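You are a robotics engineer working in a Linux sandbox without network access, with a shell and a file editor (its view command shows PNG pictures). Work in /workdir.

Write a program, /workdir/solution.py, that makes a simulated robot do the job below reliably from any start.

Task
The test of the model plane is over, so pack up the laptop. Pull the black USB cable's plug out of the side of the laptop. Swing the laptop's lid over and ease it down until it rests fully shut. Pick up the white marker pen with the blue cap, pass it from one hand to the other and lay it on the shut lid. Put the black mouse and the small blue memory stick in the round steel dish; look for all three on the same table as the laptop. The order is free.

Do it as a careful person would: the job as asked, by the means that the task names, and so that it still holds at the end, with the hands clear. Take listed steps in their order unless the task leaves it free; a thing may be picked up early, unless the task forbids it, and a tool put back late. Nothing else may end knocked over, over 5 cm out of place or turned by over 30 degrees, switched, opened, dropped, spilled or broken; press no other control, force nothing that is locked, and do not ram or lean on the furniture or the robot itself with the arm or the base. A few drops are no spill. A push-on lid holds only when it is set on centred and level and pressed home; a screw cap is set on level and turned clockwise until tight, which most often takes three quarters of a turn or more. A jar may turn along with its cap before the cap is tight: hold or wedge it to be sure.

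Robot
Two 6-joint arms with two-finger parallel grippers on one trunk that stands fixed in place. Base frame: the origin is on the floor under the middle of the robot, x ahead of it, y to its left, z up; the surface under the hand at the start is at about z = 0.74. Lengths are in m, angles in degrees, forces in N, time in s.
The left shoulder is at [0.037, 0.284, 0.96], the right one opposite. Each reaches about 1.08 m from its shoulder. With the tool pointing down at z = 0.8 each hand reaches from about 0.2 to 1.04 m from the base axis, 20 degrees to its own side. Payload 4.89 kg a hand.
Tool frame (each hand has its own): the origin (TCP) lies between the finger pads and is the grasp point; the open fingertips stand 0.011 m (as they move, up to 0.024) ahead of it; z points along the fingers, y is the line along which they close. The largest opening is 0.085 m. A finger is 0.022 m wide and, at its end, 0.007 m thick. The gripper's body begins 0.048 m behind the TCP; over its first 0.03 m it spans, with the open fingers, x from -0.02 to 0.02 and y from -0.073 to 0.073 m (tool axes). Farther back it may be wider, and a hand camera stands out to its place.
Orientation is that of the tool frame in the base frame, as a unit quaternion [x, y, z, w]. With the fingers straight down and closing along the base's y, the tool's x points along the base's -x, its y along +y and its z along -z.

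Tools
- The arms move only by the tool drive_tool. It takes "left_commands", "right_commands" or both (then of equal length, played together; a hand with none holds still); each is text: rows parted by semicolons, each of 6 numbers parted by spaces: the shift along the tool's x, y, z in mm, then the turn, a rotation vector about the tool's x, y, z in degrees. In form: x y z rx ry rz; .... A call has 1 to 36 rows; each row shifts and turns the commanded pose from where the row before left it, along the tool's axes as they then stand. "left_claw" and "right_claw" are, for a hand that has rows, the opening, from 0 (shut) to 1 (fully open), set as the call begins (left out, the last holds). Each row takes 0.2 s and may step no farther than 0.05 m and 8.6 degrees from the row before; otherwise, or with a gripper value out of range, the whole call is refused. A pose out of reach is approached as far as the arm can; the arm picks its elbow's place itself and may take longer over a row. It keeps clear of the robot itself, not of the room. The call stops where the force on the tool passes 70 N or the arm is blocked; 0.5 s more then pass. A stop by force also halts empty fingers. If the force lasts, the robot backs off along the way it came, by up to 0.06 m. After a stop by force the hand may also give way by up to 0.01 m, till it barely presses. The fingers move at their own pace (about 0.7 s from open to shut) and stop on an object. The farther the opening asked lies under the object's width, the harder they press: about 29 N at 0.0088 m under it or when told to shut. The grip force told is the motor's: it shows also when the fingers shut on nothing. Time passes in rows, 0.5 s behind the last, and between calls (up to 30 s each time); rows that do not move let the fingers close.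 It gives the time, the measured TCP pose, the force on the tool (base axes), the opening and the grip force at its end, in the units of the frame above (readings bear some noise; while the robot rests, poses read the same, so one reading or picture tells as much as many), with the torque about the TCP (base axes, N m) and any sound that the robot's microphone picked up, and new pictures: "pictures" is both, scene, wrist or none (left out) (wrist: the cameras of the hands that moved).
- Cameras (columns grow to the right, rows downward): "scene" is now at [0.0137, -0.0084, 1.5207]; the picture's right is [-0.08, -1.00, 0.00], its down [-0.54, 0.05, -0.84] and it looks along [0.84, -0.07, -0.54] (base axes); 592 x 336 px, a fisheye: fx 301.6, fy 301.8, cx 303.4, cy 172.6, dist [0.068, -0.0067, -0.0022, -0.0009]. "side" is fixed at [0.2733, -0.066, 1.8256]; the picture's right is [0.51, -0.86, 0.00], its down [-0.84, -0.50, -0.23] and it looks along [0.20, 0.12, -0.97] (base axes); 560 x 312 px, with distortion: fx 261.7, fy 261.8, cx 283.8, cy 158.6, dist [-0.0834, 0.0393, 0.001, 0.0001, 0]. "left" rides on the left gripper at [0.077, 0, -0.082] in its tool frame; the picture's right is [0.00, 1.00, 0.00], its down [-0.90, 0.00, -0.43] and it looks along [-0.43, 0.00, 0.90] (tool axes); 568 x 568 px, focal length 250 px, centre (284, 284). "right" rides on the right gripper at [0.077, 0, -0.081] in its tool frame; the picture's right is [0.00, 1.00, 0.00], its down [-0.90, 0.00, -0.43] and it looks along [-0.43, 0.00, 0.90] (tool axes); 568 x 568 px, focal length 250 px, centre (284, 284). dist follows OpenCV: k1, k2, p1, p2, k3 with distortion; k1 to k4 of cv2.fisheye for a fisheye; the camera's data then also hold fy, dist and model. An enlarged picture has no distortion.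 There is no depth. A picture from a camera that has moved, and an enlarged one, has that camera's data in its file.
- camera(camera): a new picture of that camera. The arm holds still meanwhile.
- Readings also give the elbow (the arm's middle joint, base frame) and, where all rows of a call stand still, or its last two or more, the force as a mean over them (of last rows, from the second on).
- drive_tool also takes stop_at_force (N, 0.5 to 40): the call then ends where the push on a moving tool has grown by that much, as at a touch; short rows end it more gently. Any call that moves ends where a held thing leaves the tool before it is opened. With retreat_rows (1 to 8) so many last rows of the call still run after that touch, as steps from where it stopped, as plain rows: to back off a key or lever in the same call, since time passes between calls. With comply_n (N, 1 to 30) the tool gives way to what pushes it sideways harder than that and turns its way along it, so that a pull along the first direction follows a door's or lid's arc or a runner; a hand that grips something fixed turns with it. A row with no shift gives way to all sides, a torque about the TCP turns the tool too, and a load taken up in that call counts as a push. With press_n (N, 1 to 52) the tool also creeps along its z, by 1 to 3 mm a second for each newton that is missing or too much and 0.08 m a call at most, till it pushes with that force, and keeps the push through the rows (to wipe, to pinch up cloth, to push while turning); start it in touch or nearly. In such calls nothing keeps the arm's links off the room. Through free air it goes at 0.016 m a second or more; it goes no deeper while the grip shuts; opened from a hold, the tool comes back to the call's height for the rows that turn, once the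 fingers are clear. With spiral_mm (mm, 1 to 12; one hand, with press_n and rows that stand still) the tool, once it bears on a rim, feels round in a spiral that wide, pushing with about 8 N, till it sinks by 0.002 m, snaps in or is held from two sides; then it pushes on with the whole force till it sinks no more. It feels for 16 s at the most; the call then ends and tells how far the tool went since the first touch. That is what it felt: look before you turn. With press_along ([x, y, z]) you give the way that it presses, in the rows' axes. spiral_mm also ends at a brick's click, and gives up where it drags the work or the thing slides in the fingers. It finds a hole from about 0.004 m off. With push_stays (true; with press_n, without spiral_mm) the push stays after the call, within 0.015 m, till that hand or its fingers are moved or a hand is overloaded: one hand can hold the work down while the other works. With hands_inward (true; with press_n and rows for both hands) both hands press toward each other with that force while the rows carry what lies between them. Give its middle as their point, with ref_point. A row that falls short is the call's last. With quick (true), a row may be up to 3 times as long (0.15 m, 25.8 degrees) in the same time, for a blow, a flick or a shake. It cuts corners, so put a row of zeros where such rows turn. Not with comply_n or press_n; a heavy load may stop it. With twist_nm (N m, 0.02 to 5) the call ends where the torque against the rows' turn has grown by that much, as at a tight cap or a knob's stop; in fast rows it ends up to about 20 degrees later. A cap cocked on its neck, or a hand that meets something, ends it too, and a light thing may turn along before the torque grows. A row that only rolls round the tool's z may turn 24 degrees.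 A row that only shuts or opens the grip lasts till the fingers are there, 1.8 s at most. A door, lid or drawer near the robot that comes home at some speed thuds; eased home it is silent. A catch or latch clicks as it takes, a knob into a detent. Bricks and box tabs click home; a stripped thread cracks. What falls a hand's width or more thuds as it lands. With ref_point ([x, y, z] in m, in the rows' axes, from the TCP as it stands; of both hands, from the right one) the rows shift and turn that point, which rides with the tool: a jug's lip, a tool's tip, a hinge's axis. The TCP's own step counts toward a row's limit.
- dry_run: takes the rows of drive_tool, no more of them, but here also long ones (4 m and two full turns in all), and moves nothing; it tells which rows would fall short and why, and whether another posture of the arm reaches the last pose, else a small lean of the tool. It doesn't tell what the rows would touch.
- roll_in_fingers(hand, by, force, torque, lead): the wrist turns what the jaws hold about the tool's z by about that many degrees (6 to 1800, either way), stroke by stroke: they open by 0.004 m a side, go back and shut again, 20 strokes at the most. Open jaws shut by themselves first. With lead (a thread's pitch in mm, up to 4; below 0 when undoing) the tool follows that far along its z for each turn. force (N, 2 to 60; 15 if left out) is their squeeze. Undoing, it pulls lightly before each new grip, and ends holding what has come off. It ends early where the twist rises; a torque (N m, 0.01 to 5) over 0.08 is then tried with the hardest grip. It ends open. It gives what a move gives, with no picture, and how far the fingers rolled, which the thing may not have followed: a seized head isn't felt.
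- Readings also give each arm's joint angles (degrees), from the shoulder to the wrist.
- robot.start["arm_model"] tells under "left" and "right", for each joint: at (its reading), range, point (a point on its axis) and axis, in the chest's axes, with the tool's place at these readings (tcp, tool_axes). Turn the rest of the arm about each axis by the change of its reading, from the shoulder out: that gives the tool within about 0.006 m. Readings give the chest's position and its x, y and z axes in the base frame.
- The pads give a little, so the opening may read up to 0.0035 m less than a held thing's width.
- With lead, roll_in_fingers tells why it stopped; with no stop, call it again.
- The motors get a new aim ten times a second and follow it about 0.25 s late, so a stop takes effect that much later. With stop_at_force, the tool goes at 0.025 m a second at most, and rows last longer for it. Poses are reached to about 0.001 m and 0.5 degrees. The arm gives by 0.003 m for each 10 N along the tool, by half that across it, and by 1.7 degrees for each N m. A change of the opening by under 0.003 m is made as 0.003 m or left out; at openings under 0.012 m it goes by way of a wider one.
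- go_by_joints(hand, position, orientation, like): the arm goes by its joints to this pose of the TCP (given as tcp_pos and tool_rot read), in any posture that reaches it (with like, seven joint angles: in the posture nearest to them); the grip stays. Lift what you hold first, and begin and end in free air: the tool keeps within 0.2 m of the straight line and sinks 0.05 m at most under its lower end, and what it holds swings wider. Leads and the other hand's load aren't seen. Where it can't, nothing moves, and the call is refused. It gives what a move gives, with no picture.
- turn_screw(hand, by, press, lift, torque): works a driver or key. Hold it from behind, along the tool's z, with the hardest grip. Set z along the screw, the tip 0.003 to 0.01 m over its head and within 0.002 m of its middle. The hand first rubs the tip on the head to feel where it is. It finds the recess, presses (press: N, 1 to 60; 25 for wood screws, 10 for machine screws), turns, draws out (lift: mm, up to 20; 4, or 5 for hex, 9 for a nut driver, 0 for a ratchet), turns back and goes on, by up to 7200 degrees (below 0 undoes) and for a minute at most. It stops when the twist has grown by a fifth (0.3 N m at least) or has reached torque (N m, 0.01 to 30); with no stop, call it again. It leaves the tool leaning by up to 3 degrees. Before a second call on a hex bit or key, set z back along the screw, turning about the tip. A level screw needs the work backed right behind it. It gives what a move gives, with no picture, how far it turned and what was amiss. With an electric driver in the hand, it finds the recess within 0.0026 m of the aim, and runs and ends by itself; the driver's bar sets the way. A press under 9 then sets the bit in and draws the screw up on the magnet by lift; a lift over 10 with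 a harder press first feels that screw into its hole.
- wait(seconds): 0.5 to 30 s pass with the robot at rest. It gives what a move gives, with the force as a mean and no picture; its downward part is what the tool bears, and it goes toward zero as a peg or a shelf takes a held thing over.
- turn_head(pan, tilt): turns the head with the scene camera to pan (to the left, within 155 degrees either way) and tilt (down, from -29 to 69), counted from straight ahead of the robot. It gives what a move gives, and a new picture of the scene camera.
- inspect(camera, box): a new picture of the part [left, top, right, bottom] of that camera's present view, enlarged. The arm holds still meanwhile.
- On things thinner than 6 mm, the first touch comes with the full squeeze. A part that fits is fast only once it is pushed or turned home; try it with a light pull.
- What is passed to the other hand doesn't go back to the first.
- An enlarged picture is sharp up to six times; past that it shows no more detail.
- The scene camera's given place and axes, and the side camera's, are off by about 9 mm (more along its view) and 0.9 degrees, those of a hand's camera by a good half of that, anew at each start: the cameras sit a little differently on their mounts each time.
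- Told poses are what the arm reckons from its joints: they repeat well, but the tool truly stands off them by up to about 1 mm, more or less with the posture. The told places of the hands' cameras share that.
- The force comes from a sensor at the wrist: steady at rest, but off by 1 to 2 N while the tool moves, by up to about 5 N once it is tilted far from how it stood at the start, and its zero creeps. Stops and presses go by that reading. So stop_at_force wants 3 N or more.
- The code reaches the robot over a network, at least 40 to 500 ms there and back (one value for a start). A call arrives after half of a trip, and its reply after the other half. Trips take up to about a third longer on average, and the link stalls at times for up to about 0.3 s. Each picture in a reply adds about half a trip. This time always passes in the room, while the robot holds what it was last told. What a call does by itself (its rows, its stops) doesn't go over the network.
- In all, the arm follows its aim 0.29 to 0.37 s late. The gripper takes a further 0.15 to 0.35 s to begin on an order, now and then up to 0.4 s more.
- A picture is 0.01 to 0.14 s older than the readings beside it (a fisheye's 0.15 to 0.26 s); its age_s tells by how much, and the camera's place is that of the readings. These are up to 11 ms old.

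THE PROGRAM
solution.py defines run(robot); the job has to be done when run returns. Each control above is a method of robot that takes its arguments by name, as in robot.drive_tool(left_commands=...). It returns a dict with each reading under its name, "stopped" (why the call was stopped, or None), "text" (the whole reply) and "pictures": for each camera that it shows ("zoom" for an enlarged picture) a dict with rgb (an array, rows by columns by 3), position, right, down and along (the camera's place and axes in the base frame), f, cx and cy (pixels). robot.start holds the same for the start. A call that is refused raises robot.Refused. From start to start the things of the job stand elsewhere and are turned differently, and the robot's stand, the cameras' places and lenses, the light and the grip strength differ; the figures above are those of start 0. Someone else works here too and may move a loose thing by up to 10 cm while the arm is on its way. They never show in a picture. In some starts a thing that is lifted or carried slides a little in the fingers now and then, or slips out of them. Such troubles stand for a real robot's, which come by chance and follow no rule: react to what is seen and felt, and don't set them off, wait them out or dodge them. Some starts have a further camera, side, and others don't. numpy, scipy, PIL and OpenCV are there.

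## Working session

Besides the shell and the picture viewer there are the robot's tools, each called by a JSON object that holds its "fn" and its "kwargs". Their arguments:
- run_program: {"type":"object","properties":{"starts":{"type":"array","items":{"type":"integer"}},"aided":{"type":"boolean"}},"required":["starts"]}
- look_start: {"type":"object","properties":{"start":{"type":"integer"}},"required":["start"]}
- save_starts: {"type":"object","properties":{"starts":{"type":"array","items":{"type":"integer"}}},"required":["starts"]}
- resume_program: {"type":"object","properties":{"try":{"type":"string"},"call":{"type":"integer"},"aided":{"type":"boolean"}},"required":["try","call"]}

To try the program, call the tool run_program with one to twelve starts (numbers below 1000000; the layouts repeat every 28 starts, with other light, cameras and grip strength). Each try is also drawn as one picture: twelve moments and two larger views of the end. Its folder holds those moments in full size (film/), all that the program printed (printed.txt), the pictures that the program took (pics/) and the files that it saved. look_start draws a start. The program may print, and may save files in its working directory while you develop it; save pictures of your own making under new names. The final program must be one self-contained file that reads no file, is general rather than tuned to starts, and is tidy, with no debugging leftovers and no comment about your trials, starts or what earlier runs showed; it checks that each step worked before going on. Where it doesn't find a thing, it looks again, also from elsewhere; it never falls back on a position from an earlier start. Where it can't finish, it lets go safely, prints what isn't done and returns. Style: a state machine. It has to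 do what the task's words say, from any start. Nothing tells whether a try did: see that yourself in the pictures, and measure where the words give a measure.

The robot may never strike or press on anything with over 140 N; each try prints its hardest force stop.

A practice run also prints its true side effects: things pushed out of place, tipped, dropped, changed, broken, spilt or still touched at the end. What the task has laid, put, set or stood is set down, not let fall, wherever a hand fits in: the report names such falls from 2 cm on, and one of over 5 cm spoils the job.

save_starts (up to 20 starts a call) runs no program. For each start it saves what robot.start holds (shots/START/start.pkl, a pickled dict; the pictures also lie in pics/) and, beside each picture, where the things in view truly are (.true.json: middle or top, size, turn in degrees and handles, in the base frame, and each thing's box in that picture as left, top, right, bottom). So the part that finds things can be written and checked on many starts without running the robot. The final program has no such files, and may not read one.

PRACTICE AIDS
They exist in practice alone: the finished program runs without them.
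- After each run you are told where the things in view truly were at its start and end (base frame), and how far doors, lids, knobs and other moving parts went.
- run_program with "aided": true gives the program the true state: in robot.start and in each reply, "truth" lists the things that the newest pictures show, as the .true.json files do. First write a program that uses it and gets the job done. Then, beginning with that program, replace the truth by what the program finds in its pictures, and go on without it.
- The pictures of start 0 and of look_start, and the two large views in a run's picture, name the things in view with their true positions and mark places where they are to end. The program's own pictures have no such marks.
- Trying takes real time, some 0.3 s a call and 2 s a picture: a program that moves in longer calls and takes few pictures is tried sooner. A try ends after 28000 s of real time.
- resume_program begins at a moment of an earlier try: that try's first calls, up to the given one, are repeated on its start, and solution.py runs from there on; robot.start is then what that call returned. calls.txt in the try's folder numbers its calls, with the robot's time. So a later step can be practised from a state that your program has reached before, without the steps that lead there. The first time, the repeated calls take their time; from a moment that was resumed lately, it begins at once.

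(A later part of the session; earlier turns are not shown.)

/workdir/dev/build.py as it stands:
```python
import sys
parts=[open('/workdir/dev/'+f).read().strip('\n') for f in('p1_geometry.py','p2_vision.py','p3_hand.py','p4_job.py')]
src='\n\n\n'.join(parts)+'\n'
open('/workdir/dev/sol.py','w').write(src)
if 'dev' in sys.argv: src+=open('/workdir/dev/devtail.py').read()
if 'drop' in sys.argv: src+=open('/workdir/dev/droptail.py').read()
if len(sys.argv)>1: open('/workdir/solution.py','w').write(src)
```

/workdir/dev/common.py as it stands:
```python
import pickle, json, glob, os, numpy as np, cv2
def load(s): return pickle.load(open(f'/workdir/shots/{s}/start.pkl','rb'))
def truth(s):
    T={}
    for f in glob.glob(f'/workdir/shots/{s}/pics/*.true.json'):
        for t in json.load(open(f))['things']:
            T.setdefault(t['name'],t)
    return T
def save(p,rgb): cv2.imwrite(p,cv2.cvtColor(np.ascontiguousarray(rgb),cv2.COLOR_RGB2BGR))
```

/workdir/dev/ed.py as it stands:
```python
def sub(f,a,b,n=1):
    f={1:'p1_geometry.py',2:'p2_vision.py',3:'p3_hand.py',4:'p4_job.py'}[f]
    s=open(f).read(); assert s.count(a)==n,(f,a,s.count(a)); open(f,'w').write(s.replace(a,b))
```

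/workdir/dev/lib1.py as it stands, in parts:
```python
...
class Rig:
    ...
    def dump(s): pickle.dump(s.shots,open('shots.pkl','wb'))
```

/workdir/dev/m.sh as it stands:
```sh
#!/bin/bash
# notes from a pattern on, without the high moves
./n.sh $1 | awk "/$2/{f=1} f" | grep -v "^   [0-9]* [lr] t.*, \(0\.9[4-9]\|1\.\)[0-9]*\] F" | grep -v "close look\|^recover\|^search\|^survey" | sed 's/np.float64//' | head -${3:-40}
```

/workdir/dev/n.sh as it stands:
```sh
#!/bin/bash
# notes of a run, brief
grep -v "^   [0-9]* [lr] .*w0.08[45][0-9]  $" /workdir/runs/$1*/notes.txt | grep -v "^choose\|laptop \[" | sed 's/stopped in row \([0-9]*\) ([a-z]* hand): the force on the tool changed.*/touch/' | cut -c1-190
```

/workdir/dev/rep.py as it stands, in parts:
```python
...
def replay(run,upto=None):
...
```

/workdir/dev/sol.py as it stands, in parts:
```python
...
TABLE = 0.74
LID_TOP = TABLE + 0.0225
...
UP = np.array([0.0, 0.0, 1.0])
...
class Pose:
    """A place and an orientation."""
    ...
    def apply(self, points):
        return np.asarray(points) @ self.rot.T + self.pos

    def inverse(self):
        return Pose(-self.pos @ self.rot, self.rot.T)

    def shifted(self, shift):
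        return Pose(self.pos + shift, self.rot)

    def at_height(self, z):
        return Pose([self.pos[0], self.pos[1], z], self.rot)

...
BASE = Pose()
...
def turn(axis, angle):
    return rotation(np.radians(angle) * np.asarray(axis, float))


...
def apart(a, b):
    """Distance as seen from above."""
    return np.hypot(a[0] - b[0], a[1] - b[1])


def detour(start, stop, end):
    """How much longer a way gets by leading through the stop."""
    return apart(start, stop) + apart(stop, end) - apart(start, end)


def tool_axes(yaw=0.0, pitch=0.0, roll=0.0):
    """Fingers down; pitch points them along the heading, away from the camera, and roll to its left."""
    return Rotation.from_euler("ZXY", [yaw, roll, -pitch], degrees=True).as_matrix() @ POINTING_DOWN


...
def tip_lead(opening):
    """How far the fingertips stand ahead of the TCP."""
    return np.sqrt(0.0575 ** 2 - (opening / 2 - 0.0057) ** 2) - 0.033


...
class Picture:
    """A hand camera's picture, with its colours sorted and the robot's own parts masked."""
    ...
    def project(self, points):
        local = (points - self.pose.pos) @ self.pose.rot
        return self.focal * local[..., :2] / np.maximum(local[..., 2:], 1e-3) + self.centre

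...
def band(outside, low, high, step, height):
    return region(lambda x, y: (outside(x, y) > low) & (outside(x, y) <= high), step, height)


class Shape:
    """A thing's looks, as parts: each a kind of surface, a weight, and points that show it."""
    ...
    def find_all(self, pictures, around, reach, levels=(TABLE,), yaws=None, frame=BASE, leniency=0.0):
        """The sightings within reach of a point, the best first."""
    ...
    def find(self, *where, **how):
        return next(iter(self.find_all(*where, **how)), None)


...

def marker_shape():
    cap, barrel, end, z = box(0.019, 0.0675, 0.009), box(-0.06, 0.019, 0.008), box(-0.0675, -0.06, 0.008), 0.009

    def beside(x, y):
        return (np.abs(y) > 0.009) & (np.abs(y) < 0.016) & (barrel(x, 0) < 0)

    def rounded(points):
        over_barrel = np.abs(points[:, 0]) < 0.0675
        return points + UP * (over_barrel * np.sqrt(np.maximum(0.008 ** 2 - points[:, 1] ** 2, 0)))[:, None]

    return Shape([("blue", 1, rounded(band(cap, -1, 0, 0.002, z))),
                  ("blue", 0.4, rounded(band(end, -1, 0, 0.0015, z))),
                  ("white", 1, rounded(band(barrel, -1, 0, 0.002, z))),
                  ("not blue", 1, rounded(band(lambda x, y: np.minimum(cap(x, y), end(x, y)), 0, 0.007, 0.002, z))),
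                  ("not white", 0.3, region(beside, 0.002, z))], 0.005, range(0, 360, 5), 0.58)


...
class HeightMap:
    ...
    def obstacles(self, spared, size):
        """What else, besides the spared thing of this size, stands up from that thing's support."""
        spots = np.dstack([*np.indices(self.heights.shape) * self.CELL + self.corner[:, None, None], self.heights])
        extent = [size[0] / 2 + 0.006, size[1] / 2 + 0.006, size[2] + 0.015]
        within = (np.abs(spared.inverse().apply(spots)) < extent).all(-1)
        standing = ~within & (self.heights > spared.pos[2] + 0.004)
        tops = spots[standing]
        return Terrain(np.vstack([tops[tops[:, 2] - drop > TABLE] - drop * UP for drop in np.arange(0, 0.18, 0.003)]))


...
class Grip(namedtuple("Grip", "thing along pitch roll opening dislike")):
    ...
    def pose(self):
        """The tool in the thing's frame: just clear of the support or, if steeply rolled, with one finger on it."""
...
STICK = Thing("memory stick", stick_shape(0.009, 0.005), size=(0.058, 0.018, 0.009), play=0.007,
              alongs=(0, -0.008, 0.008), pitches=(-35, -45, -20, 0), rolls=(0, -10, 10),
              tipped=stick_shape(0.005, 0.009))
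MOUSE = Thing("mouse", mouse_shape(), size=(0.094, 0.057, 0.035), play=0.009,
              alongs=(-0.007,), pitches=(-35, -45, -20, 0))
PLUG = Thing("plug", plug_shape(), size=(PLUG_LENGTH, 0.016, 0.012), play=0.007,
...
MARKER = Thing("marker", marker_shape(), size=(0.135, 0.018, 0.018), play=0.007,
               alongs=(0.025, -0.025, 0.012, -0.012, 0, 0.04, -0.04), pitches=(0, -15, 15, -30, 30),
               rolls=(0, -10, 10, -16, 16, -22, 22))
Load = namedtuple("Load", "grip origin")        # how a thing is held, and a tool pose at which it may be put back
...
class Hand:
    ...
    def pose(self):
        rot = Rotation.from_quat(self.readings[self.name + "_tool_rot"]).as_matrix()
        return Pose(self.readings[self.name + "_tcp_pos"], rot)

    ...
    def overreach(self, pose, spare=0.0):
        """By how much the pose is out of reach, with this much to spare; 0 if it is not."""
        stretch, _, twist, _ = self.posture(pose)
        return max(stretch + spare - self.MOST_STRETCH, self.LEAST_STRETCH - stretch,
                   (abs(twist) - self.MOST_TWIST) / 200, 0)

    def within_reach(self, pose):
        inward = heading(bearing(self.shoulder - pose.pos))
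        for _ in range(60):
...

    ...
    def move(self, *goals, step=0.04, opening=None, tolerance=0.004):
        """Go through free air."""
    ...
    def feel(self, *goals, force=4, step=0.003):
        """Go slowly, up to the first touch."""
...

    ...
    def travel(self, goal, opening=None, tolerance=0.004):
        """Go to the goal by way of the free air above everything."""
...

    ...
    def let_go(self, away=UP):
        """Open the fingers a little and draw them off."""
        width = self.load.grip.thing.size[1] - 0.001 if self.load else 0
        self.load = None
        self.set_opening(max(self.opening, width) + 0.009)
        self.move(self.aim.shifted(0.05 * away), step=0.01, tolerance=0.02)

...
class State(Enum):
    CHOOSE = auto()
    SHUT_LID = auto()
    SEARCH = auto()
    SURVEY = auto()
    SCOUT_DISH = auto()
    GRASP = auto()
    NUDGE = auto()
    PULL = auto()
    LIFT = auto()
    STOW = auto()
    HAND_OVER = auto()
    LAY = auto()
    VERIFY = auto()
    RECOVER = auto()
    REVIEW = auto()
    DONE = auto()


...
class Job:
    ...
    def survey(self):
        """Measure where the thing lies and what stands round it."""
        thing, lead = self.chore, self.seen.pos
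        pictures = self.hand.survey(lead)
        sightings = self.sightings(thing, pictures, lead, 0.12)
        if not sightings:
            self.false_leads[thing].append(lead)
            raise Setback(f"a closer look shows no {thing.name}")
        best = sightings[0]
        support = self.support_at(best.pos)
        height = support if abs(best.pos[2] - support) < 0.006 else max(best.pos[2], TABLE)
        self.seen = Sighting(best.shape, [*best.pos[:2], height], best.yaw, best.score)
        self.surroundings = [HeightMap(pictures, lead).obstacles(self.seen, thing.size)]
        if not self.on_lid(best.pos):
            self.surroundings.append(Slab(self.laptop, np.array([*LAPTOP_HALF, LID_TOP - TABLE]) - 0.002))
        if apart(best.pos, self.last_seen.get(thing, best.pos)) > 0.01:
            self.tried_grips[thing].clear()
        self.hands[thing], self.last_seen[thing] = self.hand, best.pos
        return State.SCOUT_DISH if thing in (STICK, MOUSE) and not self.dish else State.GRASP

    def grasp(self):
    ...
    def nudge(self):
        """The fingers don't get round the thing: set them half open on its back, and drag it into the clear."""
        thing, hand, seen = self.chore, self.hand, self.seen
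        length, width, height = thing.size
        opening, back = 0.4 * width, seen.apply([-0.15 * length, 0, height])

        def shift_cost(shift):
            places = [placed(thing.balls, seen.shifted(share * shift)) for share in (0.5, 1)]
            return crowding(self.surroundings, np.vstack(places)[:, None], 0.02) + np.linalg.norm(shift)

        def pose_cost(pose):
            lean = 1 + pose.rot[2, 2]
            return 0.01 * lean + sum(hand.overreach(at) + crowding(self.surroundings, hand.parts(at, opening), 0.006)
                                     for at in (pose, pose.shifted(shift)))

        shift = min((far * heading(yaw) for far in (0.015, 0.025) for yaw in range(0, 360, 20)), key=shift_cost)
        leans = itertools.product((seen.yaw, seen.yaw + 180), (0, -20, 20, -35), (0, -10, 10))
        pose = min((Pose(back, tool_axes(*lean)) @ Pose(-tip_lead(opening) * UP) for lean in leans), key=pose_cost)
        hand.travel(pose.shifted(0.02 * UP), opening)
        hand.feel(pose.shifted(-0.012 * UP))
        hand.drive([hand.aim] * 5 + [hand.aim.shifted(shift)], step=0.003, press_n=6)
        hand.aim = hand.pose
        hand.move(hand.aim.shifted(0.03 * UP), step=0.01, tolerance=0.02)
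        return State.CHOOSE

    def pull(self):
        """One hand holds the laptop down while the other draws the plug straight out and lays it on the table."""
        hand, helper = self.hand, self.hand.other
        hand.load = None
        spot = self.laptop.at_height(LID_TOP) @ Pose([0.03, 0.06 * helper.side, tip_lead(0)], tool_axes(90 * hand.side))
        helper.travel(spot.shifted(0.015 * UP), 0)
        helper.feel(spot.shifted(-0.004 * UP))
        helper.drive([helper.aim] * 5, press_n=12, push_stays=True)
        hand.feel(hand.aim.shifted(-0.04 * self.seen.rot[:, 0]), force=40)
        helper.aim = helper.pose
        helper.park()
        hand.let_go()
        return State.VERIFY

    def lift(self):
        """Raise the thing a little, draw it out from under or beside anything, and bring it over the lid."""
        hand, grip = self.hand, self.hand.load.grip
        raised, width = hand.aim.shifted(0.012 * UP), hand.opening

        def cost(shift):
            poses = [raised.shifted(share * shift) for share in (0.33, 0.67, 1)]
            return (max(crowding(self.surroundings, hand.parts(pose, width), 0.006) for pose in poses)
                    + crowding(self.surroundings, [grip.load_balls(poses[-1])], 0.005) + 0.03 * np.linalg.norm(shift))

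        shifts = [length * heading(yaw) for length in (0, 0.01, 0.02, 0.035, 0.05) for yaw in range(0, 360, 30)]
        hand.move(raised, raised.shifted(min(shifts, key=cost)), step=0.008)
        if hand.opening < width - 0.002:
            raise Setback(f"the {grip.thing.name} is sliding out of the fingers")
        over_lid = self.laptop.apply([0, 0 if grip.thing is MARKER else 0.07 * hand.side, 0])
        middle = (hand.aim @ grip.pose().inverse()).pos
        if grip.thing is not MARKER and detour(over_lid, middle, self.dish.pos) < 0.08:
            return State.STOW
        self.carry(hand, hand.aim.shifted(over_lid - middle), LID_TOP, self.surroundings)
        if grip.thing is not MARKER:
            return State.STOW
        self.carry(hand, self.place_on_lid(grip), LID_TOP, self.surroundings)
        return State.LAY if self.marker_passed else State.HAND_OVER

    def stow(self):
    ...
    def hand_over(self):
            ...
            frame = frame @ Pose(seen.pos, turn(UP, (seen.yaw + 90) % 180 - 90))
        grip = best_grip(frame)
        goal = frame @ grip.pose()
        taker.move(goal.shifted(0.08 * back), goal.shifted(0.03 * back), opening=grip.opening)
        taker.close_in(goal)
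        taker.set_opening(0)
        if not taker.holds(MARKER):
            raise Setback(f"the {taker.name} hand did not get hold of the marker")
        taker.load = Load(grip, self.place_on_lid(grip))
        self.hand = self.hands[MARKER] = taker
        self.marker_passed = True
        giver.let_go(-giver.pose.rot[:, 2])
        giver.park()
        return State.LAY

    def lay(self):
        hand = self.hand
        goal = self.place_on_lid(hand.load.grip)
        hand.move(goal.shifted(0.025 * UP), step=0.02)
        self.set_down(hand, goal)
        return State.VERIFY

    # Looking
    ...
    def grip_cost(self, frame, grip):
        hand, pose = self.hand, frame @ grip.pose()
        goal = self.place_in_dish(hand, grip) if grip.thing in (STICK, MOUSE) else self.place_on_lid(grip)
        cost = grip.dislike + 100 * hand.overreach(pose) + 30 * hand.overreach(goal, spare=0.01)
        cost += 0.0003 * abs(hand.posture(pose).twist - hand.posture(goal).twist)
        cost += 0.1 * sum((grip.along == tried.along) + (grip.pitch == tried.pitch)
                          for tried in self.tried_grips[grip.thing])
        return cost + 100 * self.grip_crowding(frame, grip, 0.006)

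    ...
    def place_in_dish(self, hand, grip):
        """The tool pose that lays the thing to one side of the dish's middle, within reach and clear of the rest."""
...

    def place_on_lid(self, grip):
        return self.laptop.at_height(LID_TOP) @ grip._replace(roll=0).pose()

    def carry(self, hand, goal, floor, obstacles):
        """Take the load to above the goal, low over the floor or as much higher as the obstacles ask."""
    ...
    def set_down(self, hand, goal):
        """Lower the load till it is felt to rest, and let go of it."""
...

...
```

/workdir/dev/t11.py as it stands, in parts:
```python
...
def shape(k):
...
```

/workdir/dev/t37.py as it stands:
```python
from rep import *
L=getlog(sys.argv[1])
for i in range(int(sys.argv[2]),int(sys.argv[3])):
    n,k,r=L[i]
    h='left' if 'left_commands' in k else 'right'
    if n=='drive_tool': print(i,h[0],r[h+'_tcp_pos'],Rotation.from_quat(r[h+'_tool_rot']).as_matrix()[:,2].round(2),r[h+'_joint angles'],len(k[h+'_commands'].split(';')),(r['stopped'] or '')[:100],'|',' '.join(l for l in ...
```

View /workdir/dev/v/a.png

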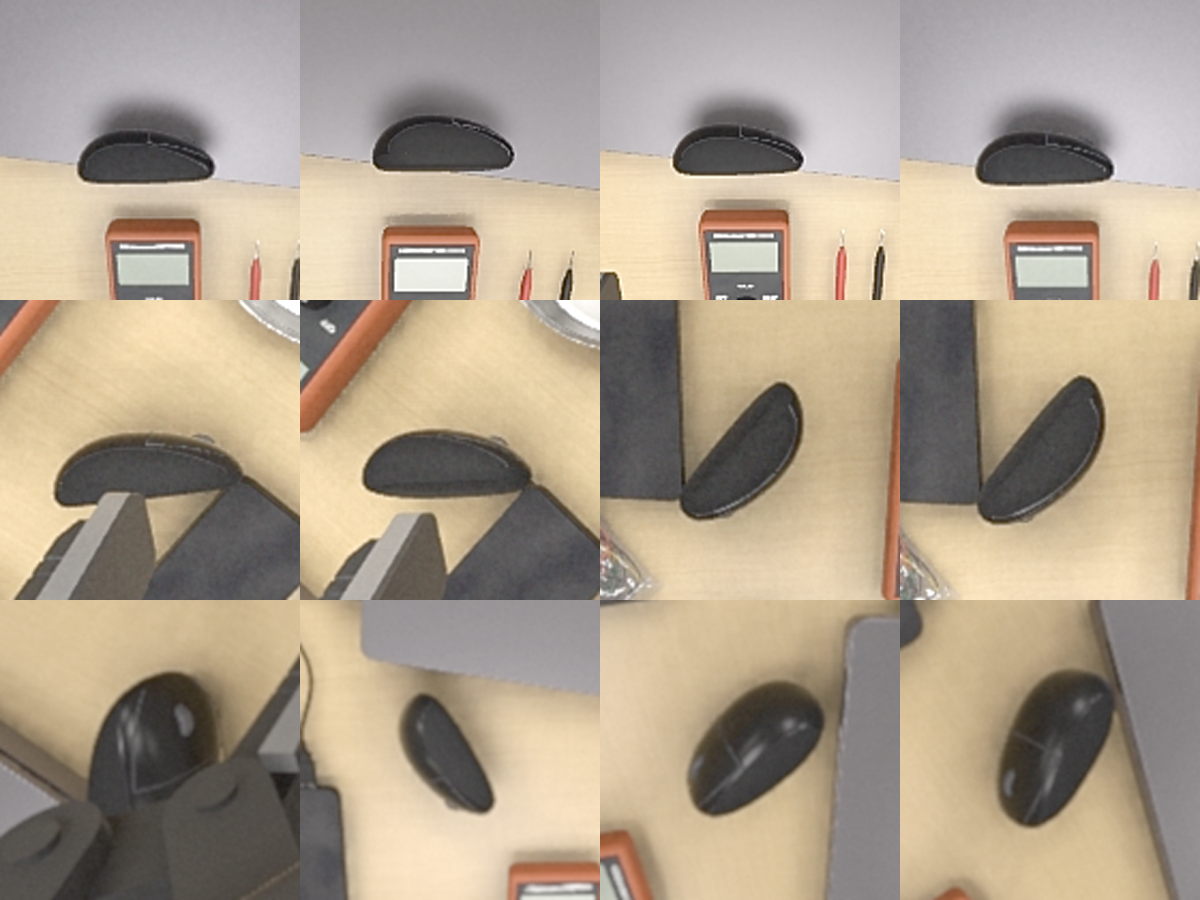

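```bash
cd /workdir/dev && ./m.sh 025_start219 "drop of memory stick at 0.40" 45; n=$(grep -B1 "SETBACK the right hand fell" ../runs/025_start219/notes.txt | head -1 | awk '{print $1}'); python3 t37.py 025_start219 $((n-3)) $((n+2)); grep -h -A1 "^survey" ../runs/02[45]*/notes.txt | grep seen | awk '{print $2, $(NF-1), $NF}' | sed 's/ -\?[0-9]* s/ s/' | sort | uniq -c | tr '\n' ';'
```

```text
  SETBACK TEST drop of memory stick at 0.40 roll 25
   71 r t145 p[0.4624, -0.1798, 0.8175] F[-0.2, -1.6, -1.3] w0.0000  
   72 r t147 p[0.4624, -0.1798, 0.8175] F[-0.3, -1.7, -1.4] w0.0101  
   73 r t149 p[0.4523, -0.1947, 0.8638] F[0.0, -1.5, -1.5] w0.0101  
  seen memory stick [ 0.4547 -0.1147  0.74  ] -148 s0.93 
  seen memory stick [ 0.4539 -0.1152  0.74  ] -149 s0.95 
grasp call 101
   102 r t213 p[0.4415, -0.1225, 0.8276] F[-0.9, -0.5, 0.4] w0.0317  
   104 r t217 p[0.4419, -0.122, 0.787] F[-0.9, -1.4, -0.2] w0.0317 G 
   106 r t219 p[0.4421, -0.122, 0.7676] F[-0.8, -1.0, 0.0] w0.0317 G 
   107 r t221 p[0.4421, -0.122, 0.7676] F[-0.9, -1.0, -0.1] w0.0180  
  grip ((0.008), -35, 0, 0.032, 0.032)
lift call 107
   108 r t222 p[0.4423, -0.1219, 0.779] F[-0.1, -1.1, -1.0] w0.0180  
   109 r t225 p[0.4894, -0.0351, 0.8056] F[-0.6, -1.5, -0.8] w0.0180  
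   110 r t226 p[0.4944, -0.0279, 0.805] F[-1.1, -1.4, -1.0] w0.0180  
  SETBACK the right hand fell short of its goal
   111 r t227 p[0.4944, -0.028, 0.8051] F[-1.0, -1.4, -0.9] w0.0180  
   112 r t229 p[0.4424, -0.1224, 0.825] F[-1.0, -1.2, -0.8] w0.0180  
   113 r t234 p[0.4416, -0.1227, 0.7677] F[-0.3, -0.6, 0.4] w0.0180 G touch
   114 r t236 p[0.4416, -0.1228, 0.7677] F[-0.3, -0.7, -0.2] w0.0269  
   115 r t238 p[0.4415, -0.1229, 0.8177] F[-1.3, -1.2, -0.7] w0.0269  
   116 r t239 p[0.4415, -0.1229, 0.8179] F[-1.3, -0.9, -0.8] w0.0360  
   117 r t241 p[0.4292, -0.1309, 0.8652] F[-0.3, -1.3, -1.5] w0.0360  
  seen memory stick [ 0.4544 -0.1148  0.74  ] -148 s0.92 
  seen memory stick [ 0.4533 -0.1156  0.74  ] -148 s0.95 
grasp call 145
   146 r t306 p[0.4402, -0.1234, 0.8274] F[-0.7, -1.2, -0.4] w0.0324  
   148 r t310 p[0.4409, -0.1233, 0.7883] F[-0.9, -0.7, -0.6] w0.0324 G 
   150 r t312 p[0.4403, -0.1234, 0.7678] F[-0.8, -0.9, -0.4] w0.0324 G 
   151 r t314 p[0.4404, -0.1234, 0.7678] F[-0.7, -0.6, -0.4] w0.0180  
  grip ((0.008), -35, 0, 0.032, 0.032)
lift call 151
   152 r t316 p[0.4402, -0.1236, 0.7798] F[-0.2, -0.7, -1.2] w0.0180  
   153 r t324 p[0.4855, -0.0387, 0.8056] F[-1.0, 1.6, 0.7] w0.0180  
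   154 r t329 p[0.5119, 0.0152, 0.8055] F[-1.0, -1.0, -0.8] w0.0180  
stow call 154
   155 r t337 p[0.726, -0.0846, 0.8244] F[-0.3, 1.7, -0.3] w0.0180  
   156 r t338 p[0.7081, -0.0904, 0.827] F[-0.7, 1.8, -0.1] w0.0180  
   157 r t340 p[0.7079, -0.0904, 0.8268] F[-0.4, 1.7, 0.2] w0.0295  
   158 r t341 p[0.7079, -0.0904, 0.8269] F[-0.8, 1.9, 0.3] w0.0000  
  SETBACK TEST drop of memory stick at 0.56 roll -25
   159 r t342 p[0.7079, -0.0904, 0.8269] F[-0.4, 2.0, 0.1] w0.0000  
   160 r t344 p[0.7079, -0.0904, 0.8269] F[-0.2, 1.8, 0.3] w0.0101  
   161 r t345 p[0.7128, -0.0846, 0.85] F[0.0, 2.0, -0.1] w0.0101  
107 r [0.4421, -0.122, 0.7676] [ 0.49  0.3  -0.82] [17.8, 36.5, 0.0, 145.7, 216.3, 82.1, 168.2] 1  | 
108 r [0.4423, -0.1219, 0.779] [ 0.49  0.3  -0.82] [17.8, 33.7, 0.0, 146.0, 213.8, 82.1, 168.1] 3  | 
109 r [0.4894, -0.0351, 0.8056] [ 0.48  0.3  -0.82] [27.3, 31.6, 0.0, 131.2, 197.4, 87.3, 175.6] 9  | right hand out of reach, approached as far as the arm can: row 7 (row 7: joint 6 at its end (1 is at the shoulder); short by 0.013 m and 1.0 degrees)
110 r [0.4944, -0.0279, 0.805] [ 0.49  0.31 -0.82] [27.7, 32.4, 0.0, 130.1, 197.5, 87.4, 175.5] 3  | right hand out of reach, approached as far as the arm can: row 1 (row 1: joint 6 at its end (1 is at the shoulder); short by 0.01 m and 1.0 degrees)
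111 r [0.4944, -0.028, 0.8051] [ 0.49  0.31 -0.82] [27.7, 32.4, 0.0, 130.1, 197.5, 87.4, 175.4] 1  | 
```

```bash
cd /workdir/dev && cat > t40.py <<'E'
# save the surveys of a run whose middle is near a point, and the search pictures
from rep import *
run=sys.argv[1]; pt=np.array([float(v) for v in sys.argv[2:4]]); upto=int(sys.argv[4])
osv=Hand.survey; out=[]
def survey(h,t):
    p=osv(h,t)
    if apart(t,pt)<0.04: out.append([dict(vars(q)) | {'pose':(q.pose.pos,q.pose.rot),'told':None} for q in p])
    return p
Hand.survey=survey
replay(run,upto); print(len(out)); pickle.dump(out[-1],open(f'tip_{run}.pkl','wb'))
E
(OWN=1 python3 t40.py 025_start217 0.618 0.116 381 | tail -1 &  OWN=1 python3 t40.py 025_start212 0.687 -0.068 290 | tail -1; wait); OWN=1 python3 t40.py 025_start215 0.636 -0.018 611 | tail -1
```

```text
1
1
1
```

```bash
cd /workdir/dev && cat > t41.py <<'E'
from rep import *
def load(run):
    ps=[]
    for d in pickle.load(open(f'tip_{run}.pkl','rb')):
        p=Picture.__new__(Picture); p.__dict__.update(d); p.pose=Pose(*d['pose']); ps.append(p)
    return ps
CASES={'025_start217':(0.618,0.116,0.786,88),'025_start212':(0.687,-0.068,0.764,-47),'025_start215':(0.636,-0.018,0.764,33)}
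if __name__=='__main__':
  rows=[]
  for run,(x,y,z,yaw) in CASES.items():
    ps=load(run); fr=Pose([x,y,z],turn(UP,yaw)); row=[]
    for p in (ps[4],ps[0],ps[3]):
        g=np.dstack(np.meshgrid(np.arange(-0.07,0.07,0.00035),-np.arange(-0.045,0.045,0.00035),[0])).reshape(258,400,3) if 0 else None
        X,Y=np.meshgrid(np.arange(-0.07,0.07,0.00035),-np.arange(-0.045,0.045,0.00035))
        px=np.float32(p.project(fr.apply(np.dstack([X,Y,0*X]))))
        im=cv2.remap(np.uint8((p.rgb/255)**0.6*255),px,None,cv2.INTER_CUBIC)
        for v in np.arange(-0.06,0.061,0.02): im[:,int((v+0.07)/0.00035)][::4]=(255,0,0)
        for v in np.arange(-0.04,0.041,0.01): im[int((v+0.045)/0.00035)][::4]=(0,255,0)
        row.append(im)
    rows.append(np.hstack(row))
  save('v/a.png',np.vstack(rows))
E
python3 t41.py
```

```text
(no output)
```

View /workdir/dev/v/a.png

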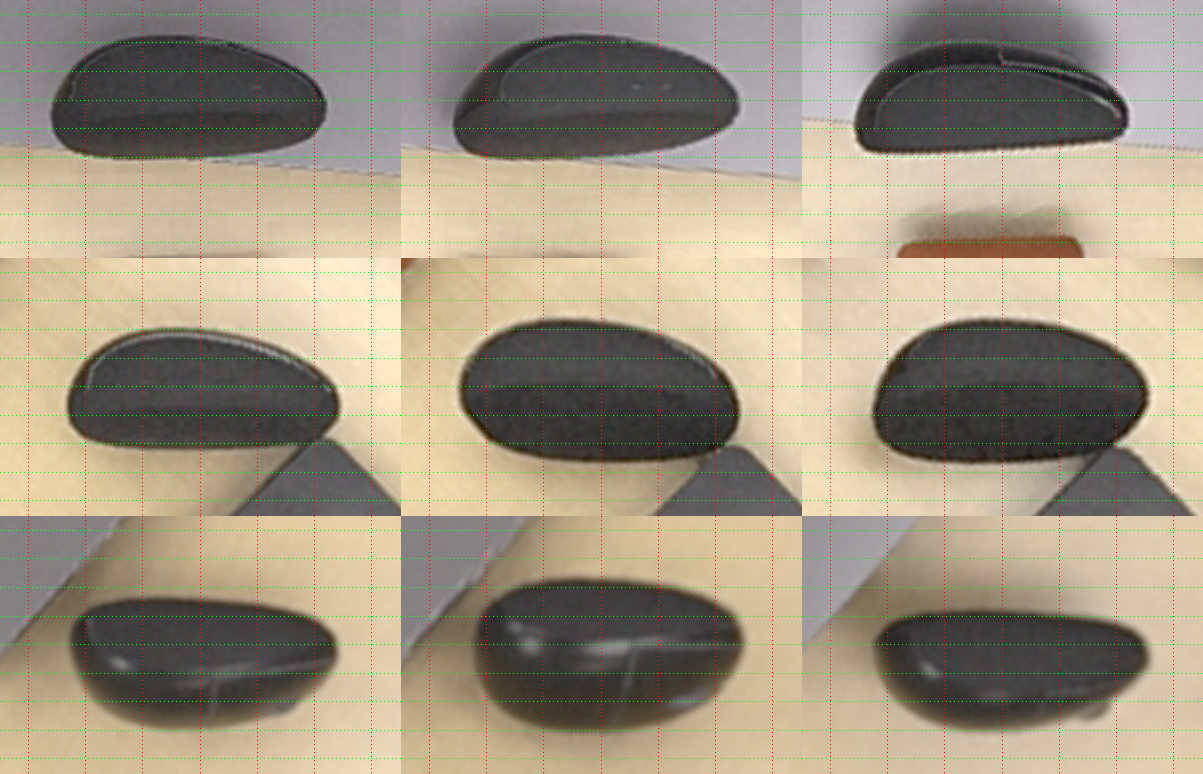

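```bash
cd /workdir/dev && cat > t42.py <<'E'
from t41 import *
def tipped_mouse_shape(g0=0.003,g1=0.011,wg=1.5,zs=(0.008,0.026,0.044),inner=0.8):
    def outline(z):
        def outside(x,y):
            size=(np.abs(x/0.047)**2.5+np.abs((y+0.0175)/0.036)**2.5+abs((z-0.026)/0.029)**2.5)**0.4
            return np.maximum(0.04*(size-1),-0.0175-y)
        return outside
    return Shape([("dark",1,band(outline(0.026),-1,0,0.003,0.026)),
                  ("dark",1.5,np.vstack([band(outline(z),-0.004,0,0.002,z) for z in zs])),
                  ("ground",wg,band(outline(0.026),g0,g1,0.002,0.026))],0.008,range(0,360,15),0.7)
for kw in (dict(),dict(g0=0.005,g1=0.013),dict(g0=0.006,g1=0.014,wg=1),dict(g0=0,g1=0.008,wg=1)):
  sh=tipped_mouse_shape(**kw); print(kw)
  for run,(x,y,z,yaw) in CASES.items():
    ps=load(run); out=[]
    for sel in (ps,ps[4:5],ps[0:1]):
        t=time.time(); f=sh.find_all(sel,[x,y],0.12,(TABLE,LID_TOP)); n=MOUSE.shape.find(sel,[x,y],0.12,(TABLE,LID_TOP),leniency=0.1)
        out.append(' '.join('(%.0f,%.0f z%.0f y%.0f s%.3f)'%(1000*(s.pos[0]-x),1000*(s.pos[1]-y),1000*(s.pos[2]-z+0.024),(s.yaw-yaw+90)%360-90,s.score) for s in f[:2])+' n%.2f'%(n.score if n else 0))
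    print('  ',run[-3:],*out,sep=' | ')
E
python3 t42.py
```

```text
{}
   | 217 | (-11,-6 z6 y2 s0.931) (-11,-6 z6 y2 s0.931) n0.82 | (-12,-5 z0 y1 s0.958) (-13,-4 z-22 y1 s0.909) n0.82 | (-12,-5 z0 y5 s0.954) (-12,5 z-22 y5 s0.899) n0.80
   | 212 | (-0,-1 z2 y-2 s0.911) (-4,-2 z-9 y179 s0.855) n0.79 | (-1,-1 z-0 y-2 s0.941) (-4,-3 z-0 y177 s0.877) n0.76 | (-1,-11 z22 y-7 s0.905) (-6,-5 z-0 y176 s0.867) n0.85
   | 215 | (2,-7 z2 y178 s0.915) (1,-2 z5 y1 s0.861) n0.81 | (1,-6 z-0 y176 s0.946) (2,-2 z-0 y-1 s0.886) n0.81 | (-1,2 z-0 y-0 s0.858) (5,-6 z-0 y184 s0.858) n0.91
{'g0': 0.005, 'g1': 0.013}
   | 217 | (-12,-6 z1 y2 s0.961) (-12,-6 z2 y2 s0.961) n0.82 | (-13,-6 z0 y2 s0.979) (-13,-4 z-22 y1 s0.964) n0.82 | (-13,-6 z0 y4 s0.979) (-13,5 z-22 y4 s0.957) n0.80
   | 212 | (0,-1 z-2 y-2 s0.929) (-4,-2 z-8 y178 s0.885) n0.79 | (-1,-1 z-0 y-3 s0.943) (-4,-3 z-0 y175 s0.892) n0.76 | (-0,-13 z22 y-7 s0.928) (-4,-3 z-0 y175 s0.902) n0.85
   | 215 | (2,-7 z1 y177 s0.935) (2,-2 z2 y1 s0.884) n0.81 | (2,-6 z-0 y176 s0.965) (1,-2 z-0 y0 s0.906) n0.81 | (2,-6 z-0 y180 s0.900) (0,1 z-0 y2 s0.880) n0.91
{'g0': 0.006, 'g1': 0.014, 'wg': 1}
   | 217 | (-13,-5 z-3 y1 s0.980) (-8,-5 z-6 y180 s0.938) n0.82 | (-14,-4 z-22 y2 s0.989) (-8,-4 z-22 y178 s0.947) n0.82 | (-14,5 z-22 y4 s0.983) (-13,-6 z0 y3 s0.983) n0.80
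   | 212 | (-0,-2 z-2 y-3 s0.944) (-4,-2 z-9 y177 s0.907) n0.79 | (-1,-1 z-0 y-3 s0.948) (-4,-3 z-0 y175 s0.893) n0.76 | (-0,-2 z-0 y-5 s0.958) (-5,-4 z-0 y173 s0.927) n0.85
   | 215 | (2,-6 z-1 y176 s0.947) (1,-0 z-3 y3 s0.900) n0.81 | (2,-6 z-0 y176 s0.967) (1,-2 z-0 y0 s0.911) n0.81 | (3,-6 z-0 y180 s0.934) (-0,-0 z-0 y4 s0.905) n0.91
{'g0': 0, 'g1': 0.008, 'wg': 1}
   | 217 | (-13,-5 z8 y-0 s0.882) (-13,-5 z7 y-1 s0.882) n0.82 | (-13,-5 z0 y2 s0.907) (-10,2 z-22 y6 s0.850) n0.82 | (-13,-6 z0 y4 s0.898) (-8,-5 z0 y179 s0.841) n0.80
   | 212 | (1,-1 z2 y-5 s0.881) (-6,-4 z-10 y179 s0.817) n0.79 | (-1,-1 z-0 y-3 s0.909) (-4,-3 z-0 y175 s0.849) n0.76 | (0,-10 z22 y-6 s0.864) (-8,-5 z-0 y177 s0.849) n0.85
   | 215 | (3,-7 z1 y179 s0.880) (1,-1 z8 y-0 s0.823) n0.81 | (3,-6 z-0 y178 s0.902) (1,-2 z-0 y-1 s0.845) n0.81 | (8,-7 z-0 y189 s0.841) (-2,3 z-0 y-1 s0.833) n0.91
```

```bash
cd /workdir/dev && cat > e3.py <<'E'
from ed import sub
sub(2,'''def marker_shape():''','''def tipped_mouse_shape():
    """The mouse on its side, with y pointing from its underside to its back."""
    def section(z):
        def outside(x, y):
            size = (np.abs(x / 0.047) ** 2.5 + np.abs((y + 0.0175) / 0.036) ** 2.5 + abs(z / 0.029 - 0.9) ** 2.5) ** 0.4
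            return np.maximum(0.04 * (size - 1), -0.0175 - y)
        return outside

    return Shape([("dark", 1, band(section(0.026), -1, 0, 0.003, 0.026)),
                  ("dark", 1.5, np.vstack([band(section(z), -0.004, 0, 0.002, z) for z in (0.008, 0.026, 0.044)])),
                  ("ground", 1.5, band(section(0.026), 0.003, 0.011, 0.002, 0.026))], 0.008, range(0, 360, 15), 0.82)


def marker_shape():''')
sub(3,'''              alongs=(-0.007,), pitches=(-35, -45, -20, 0))''','''              alongs=(-0.007,), pitches=(-35, -45, -20, 0), tipped=tipped_mouse_shape())''')
sub(2,"size[1] / 2 + 0.006, size[2] + 0.015]","size[1] / 2 + 0.006, max(size[1:]) + 0.015]")
sub(3,"self.move(self.aim.shifted(0.05 * away), step=0.01, tolerance=0.02)","self.move(self.within_reach(self.aim.shifted(0.05 * away)), step=0.01, tolerance=0.02)")
sub(4,'''    NUDGE = auto()
''','''    NUDGE = auto()
    TOPPLE = auto()
''')
sub(4,'''        return State.SCOUT_DISH if thing in (STICK, MOUSE) and not self.dish else State.GRASP
''','''        if best.shape is MOUSE.tipped and all(self.on_lid(best.apply([x, -0.08, 0])) for x in (-0.03, 0.03)):
            return State.TOPPLE
        return State.SCOUT_DISH if thing in (STICK, MOUSE) and not self.dish else State.GRASP
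''')
sub(4,'''        hand.travel(pose.shifted(0.02 * UP), opening)
        hand.feel(pose.shifted(-0.012 * UP))''','''        hand.travel(pose.shifted(0.04 * UP), opening)
        hand.feel(pose.shifted(-0.012 * UP))''')
sub(4,'''    def pull(self):
''','''    def topple(self):
        """The mouse stands on its side, with room beside it on the lid: push it over onto its underside."""
        start, end = [Pose(self.seen.apply([0, y, 0.04 + tip_lead(0)]), tool_axes()) for y in (0.04, -0.02)]
        self.hand.travel(start, 0)
        self.hand.feel(end, force=10)
        return State.CHOOSE

    def pull(self):
''')
sub(4,'''        over_lid = self.laptop.apply([0, 0 if grip.thing is MARKER else 0.07 * hand.side, 0])
        middle = (hand.aim @ grip.pose().inverse()).pos
        if grip.thing is not MARKER and detour(over_lid, middle, self.dish.pos) < 0.08:
            return State.STOW
        self.carry(hand, hand.aim.shifted(over_lid - middle), LID_TOP, self.surroundings)
        if grip.thing is not MARKER:
            return State.STOW
        self.carry(hand, self.place_on_lid(grip), LID_TOP, self.surroundings)
        return State.LAY if self.marker_passed else State.HAND_OVER
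''','''        return State.FETCH

    def fetch(self):
        """Bring the load over the lid. What can't go into the dish as it is held is laid there for a fresh grip."""
        hand, grip = self.hand, self.hand.load.grip
        middle, on_lid = (hand.aim @ grip.pose().inverse()).pos, self.place_on_lid(hand, grip)
        if grip.thing is MARKER:
            self.carry(hand, hand.aim.shifted(self.laptop.pos - middle), LID_TOP, self.surroundings)
            self.carry(hand, on_lid, LID_TOP, self.surroundings)
            return State.LAY if self.marker_passed else State.HAND_OVER
        fit = self.seen.shape is not MOUSE.tipped and hand.overreach(self.place_in_dish(hand, grip)) < 0.012
        if detour(on_lid.pos, middle, self.dish.pos) > 0.08:
            self.carry(hand, on_lid, LID_TOP, self.surroundings)
        elif not fit:
            self.carry(hand, on_lid, LID_TOP, self.surroundings + self.way_to_dish)
        return State.STOW if fit else State.LAY
''')
sub(4,'''"""Raise the thing a little, draw it out from under or beside anything, and bring it over the lid."""''','''"""Raise the thing a little, and draw it out from under or beside anything."""''')
sub(4,'''    STOW = auto()
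''','''    FETCH = auto()
    STOW = auto()
''')
sub(4,"taker.load = Load(grip, self.place_on_lid(grip))","taker.load = Load(grip, self.place_on_lid(taker, grip))")
sub(4,'''        goal = self.place_on_lid(hand.load.grip)
        hand.move(goal.shifted(0.025 * UP), step=0.02)
        self.set_down(hand, goal)
        return State.VERIFY
''','''        goal = self.place_on_lid(hand, hand.load.grip)
        hand.move(goal.shifted(0.025 * UP), step=0.02)
        self.set_down(hand, goal)
        return State.VERIFY if self.chore is MARKER else State.CHOOSE
''')
sub(4,'''        goal = self.place_in_dish(hand, grip) if grip.thing in (STICK, MOUSE) else self.place_on_lid(grip)
        cost = grip.dislike + 100 * hand.overreach(pose) + 30 * hand.overreach(goal, spare=0.01)
''','''        goal = (self.place_in_dish if grip.thing in (STICK, MOUSE) else self.place_on_lid)(hand, grip)
        cost = grip.dislike + 100 * hand.overreach(pose) + np.tanh(30 * hand.overreach(goal, spare=0.01))
''')
sub(4,'''    def place_on_lid(self, grip):
        return self.laptop.at_height(LID_TOP) @ grip._replace(roll=0).pose()
''','''    def place_on_lid(self, hand, grip):
        """The marker belongs in the middle; other things come by on the hand's side, pointing across."""
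        spot = BASE if grip.thing is MARKER else Pose([0, 0.06 * hand.side, 0], turn(UP, 90 * hand.side))
        return self.laptop.at_height(LID_TOP) @ spot @ grip._replace(roll=0).pose()
''')
E
python3 e3.py && python3 build.py && python3 -c "import sol" && awk 'length>120' sol.py; for f in ../runs/02[45]*/notes.txt; do awk '/^survey/{s=1} /seen/&&s{print $2,$0; s=0} /SETBACK/{s=0}' $f; done | awk '{k=$1 " " ($NF=="TIPPED"? "T " $(NF-1) : $NF); c[k]++} END{for(k in c) print k, c[k]}' | sort | tr '\n' ';'
```

```text
memory T s0.91 1;memory T s0.93 2;memory T s0.95 1;memory s0.77 4;memory s0.78 4;memory s0.84 1;memory s0.88 2;memory s0.89 3;memory s0.90 7;memory s0.91 3;memory s0.92 4;memory s0.93 2;memory s0.94 4;memory s0.95 2;mouse s0.81 3;mouse s0.82 3;mouse s0.90 7;mouse s0.93 9;mouse s0.94 35;
```

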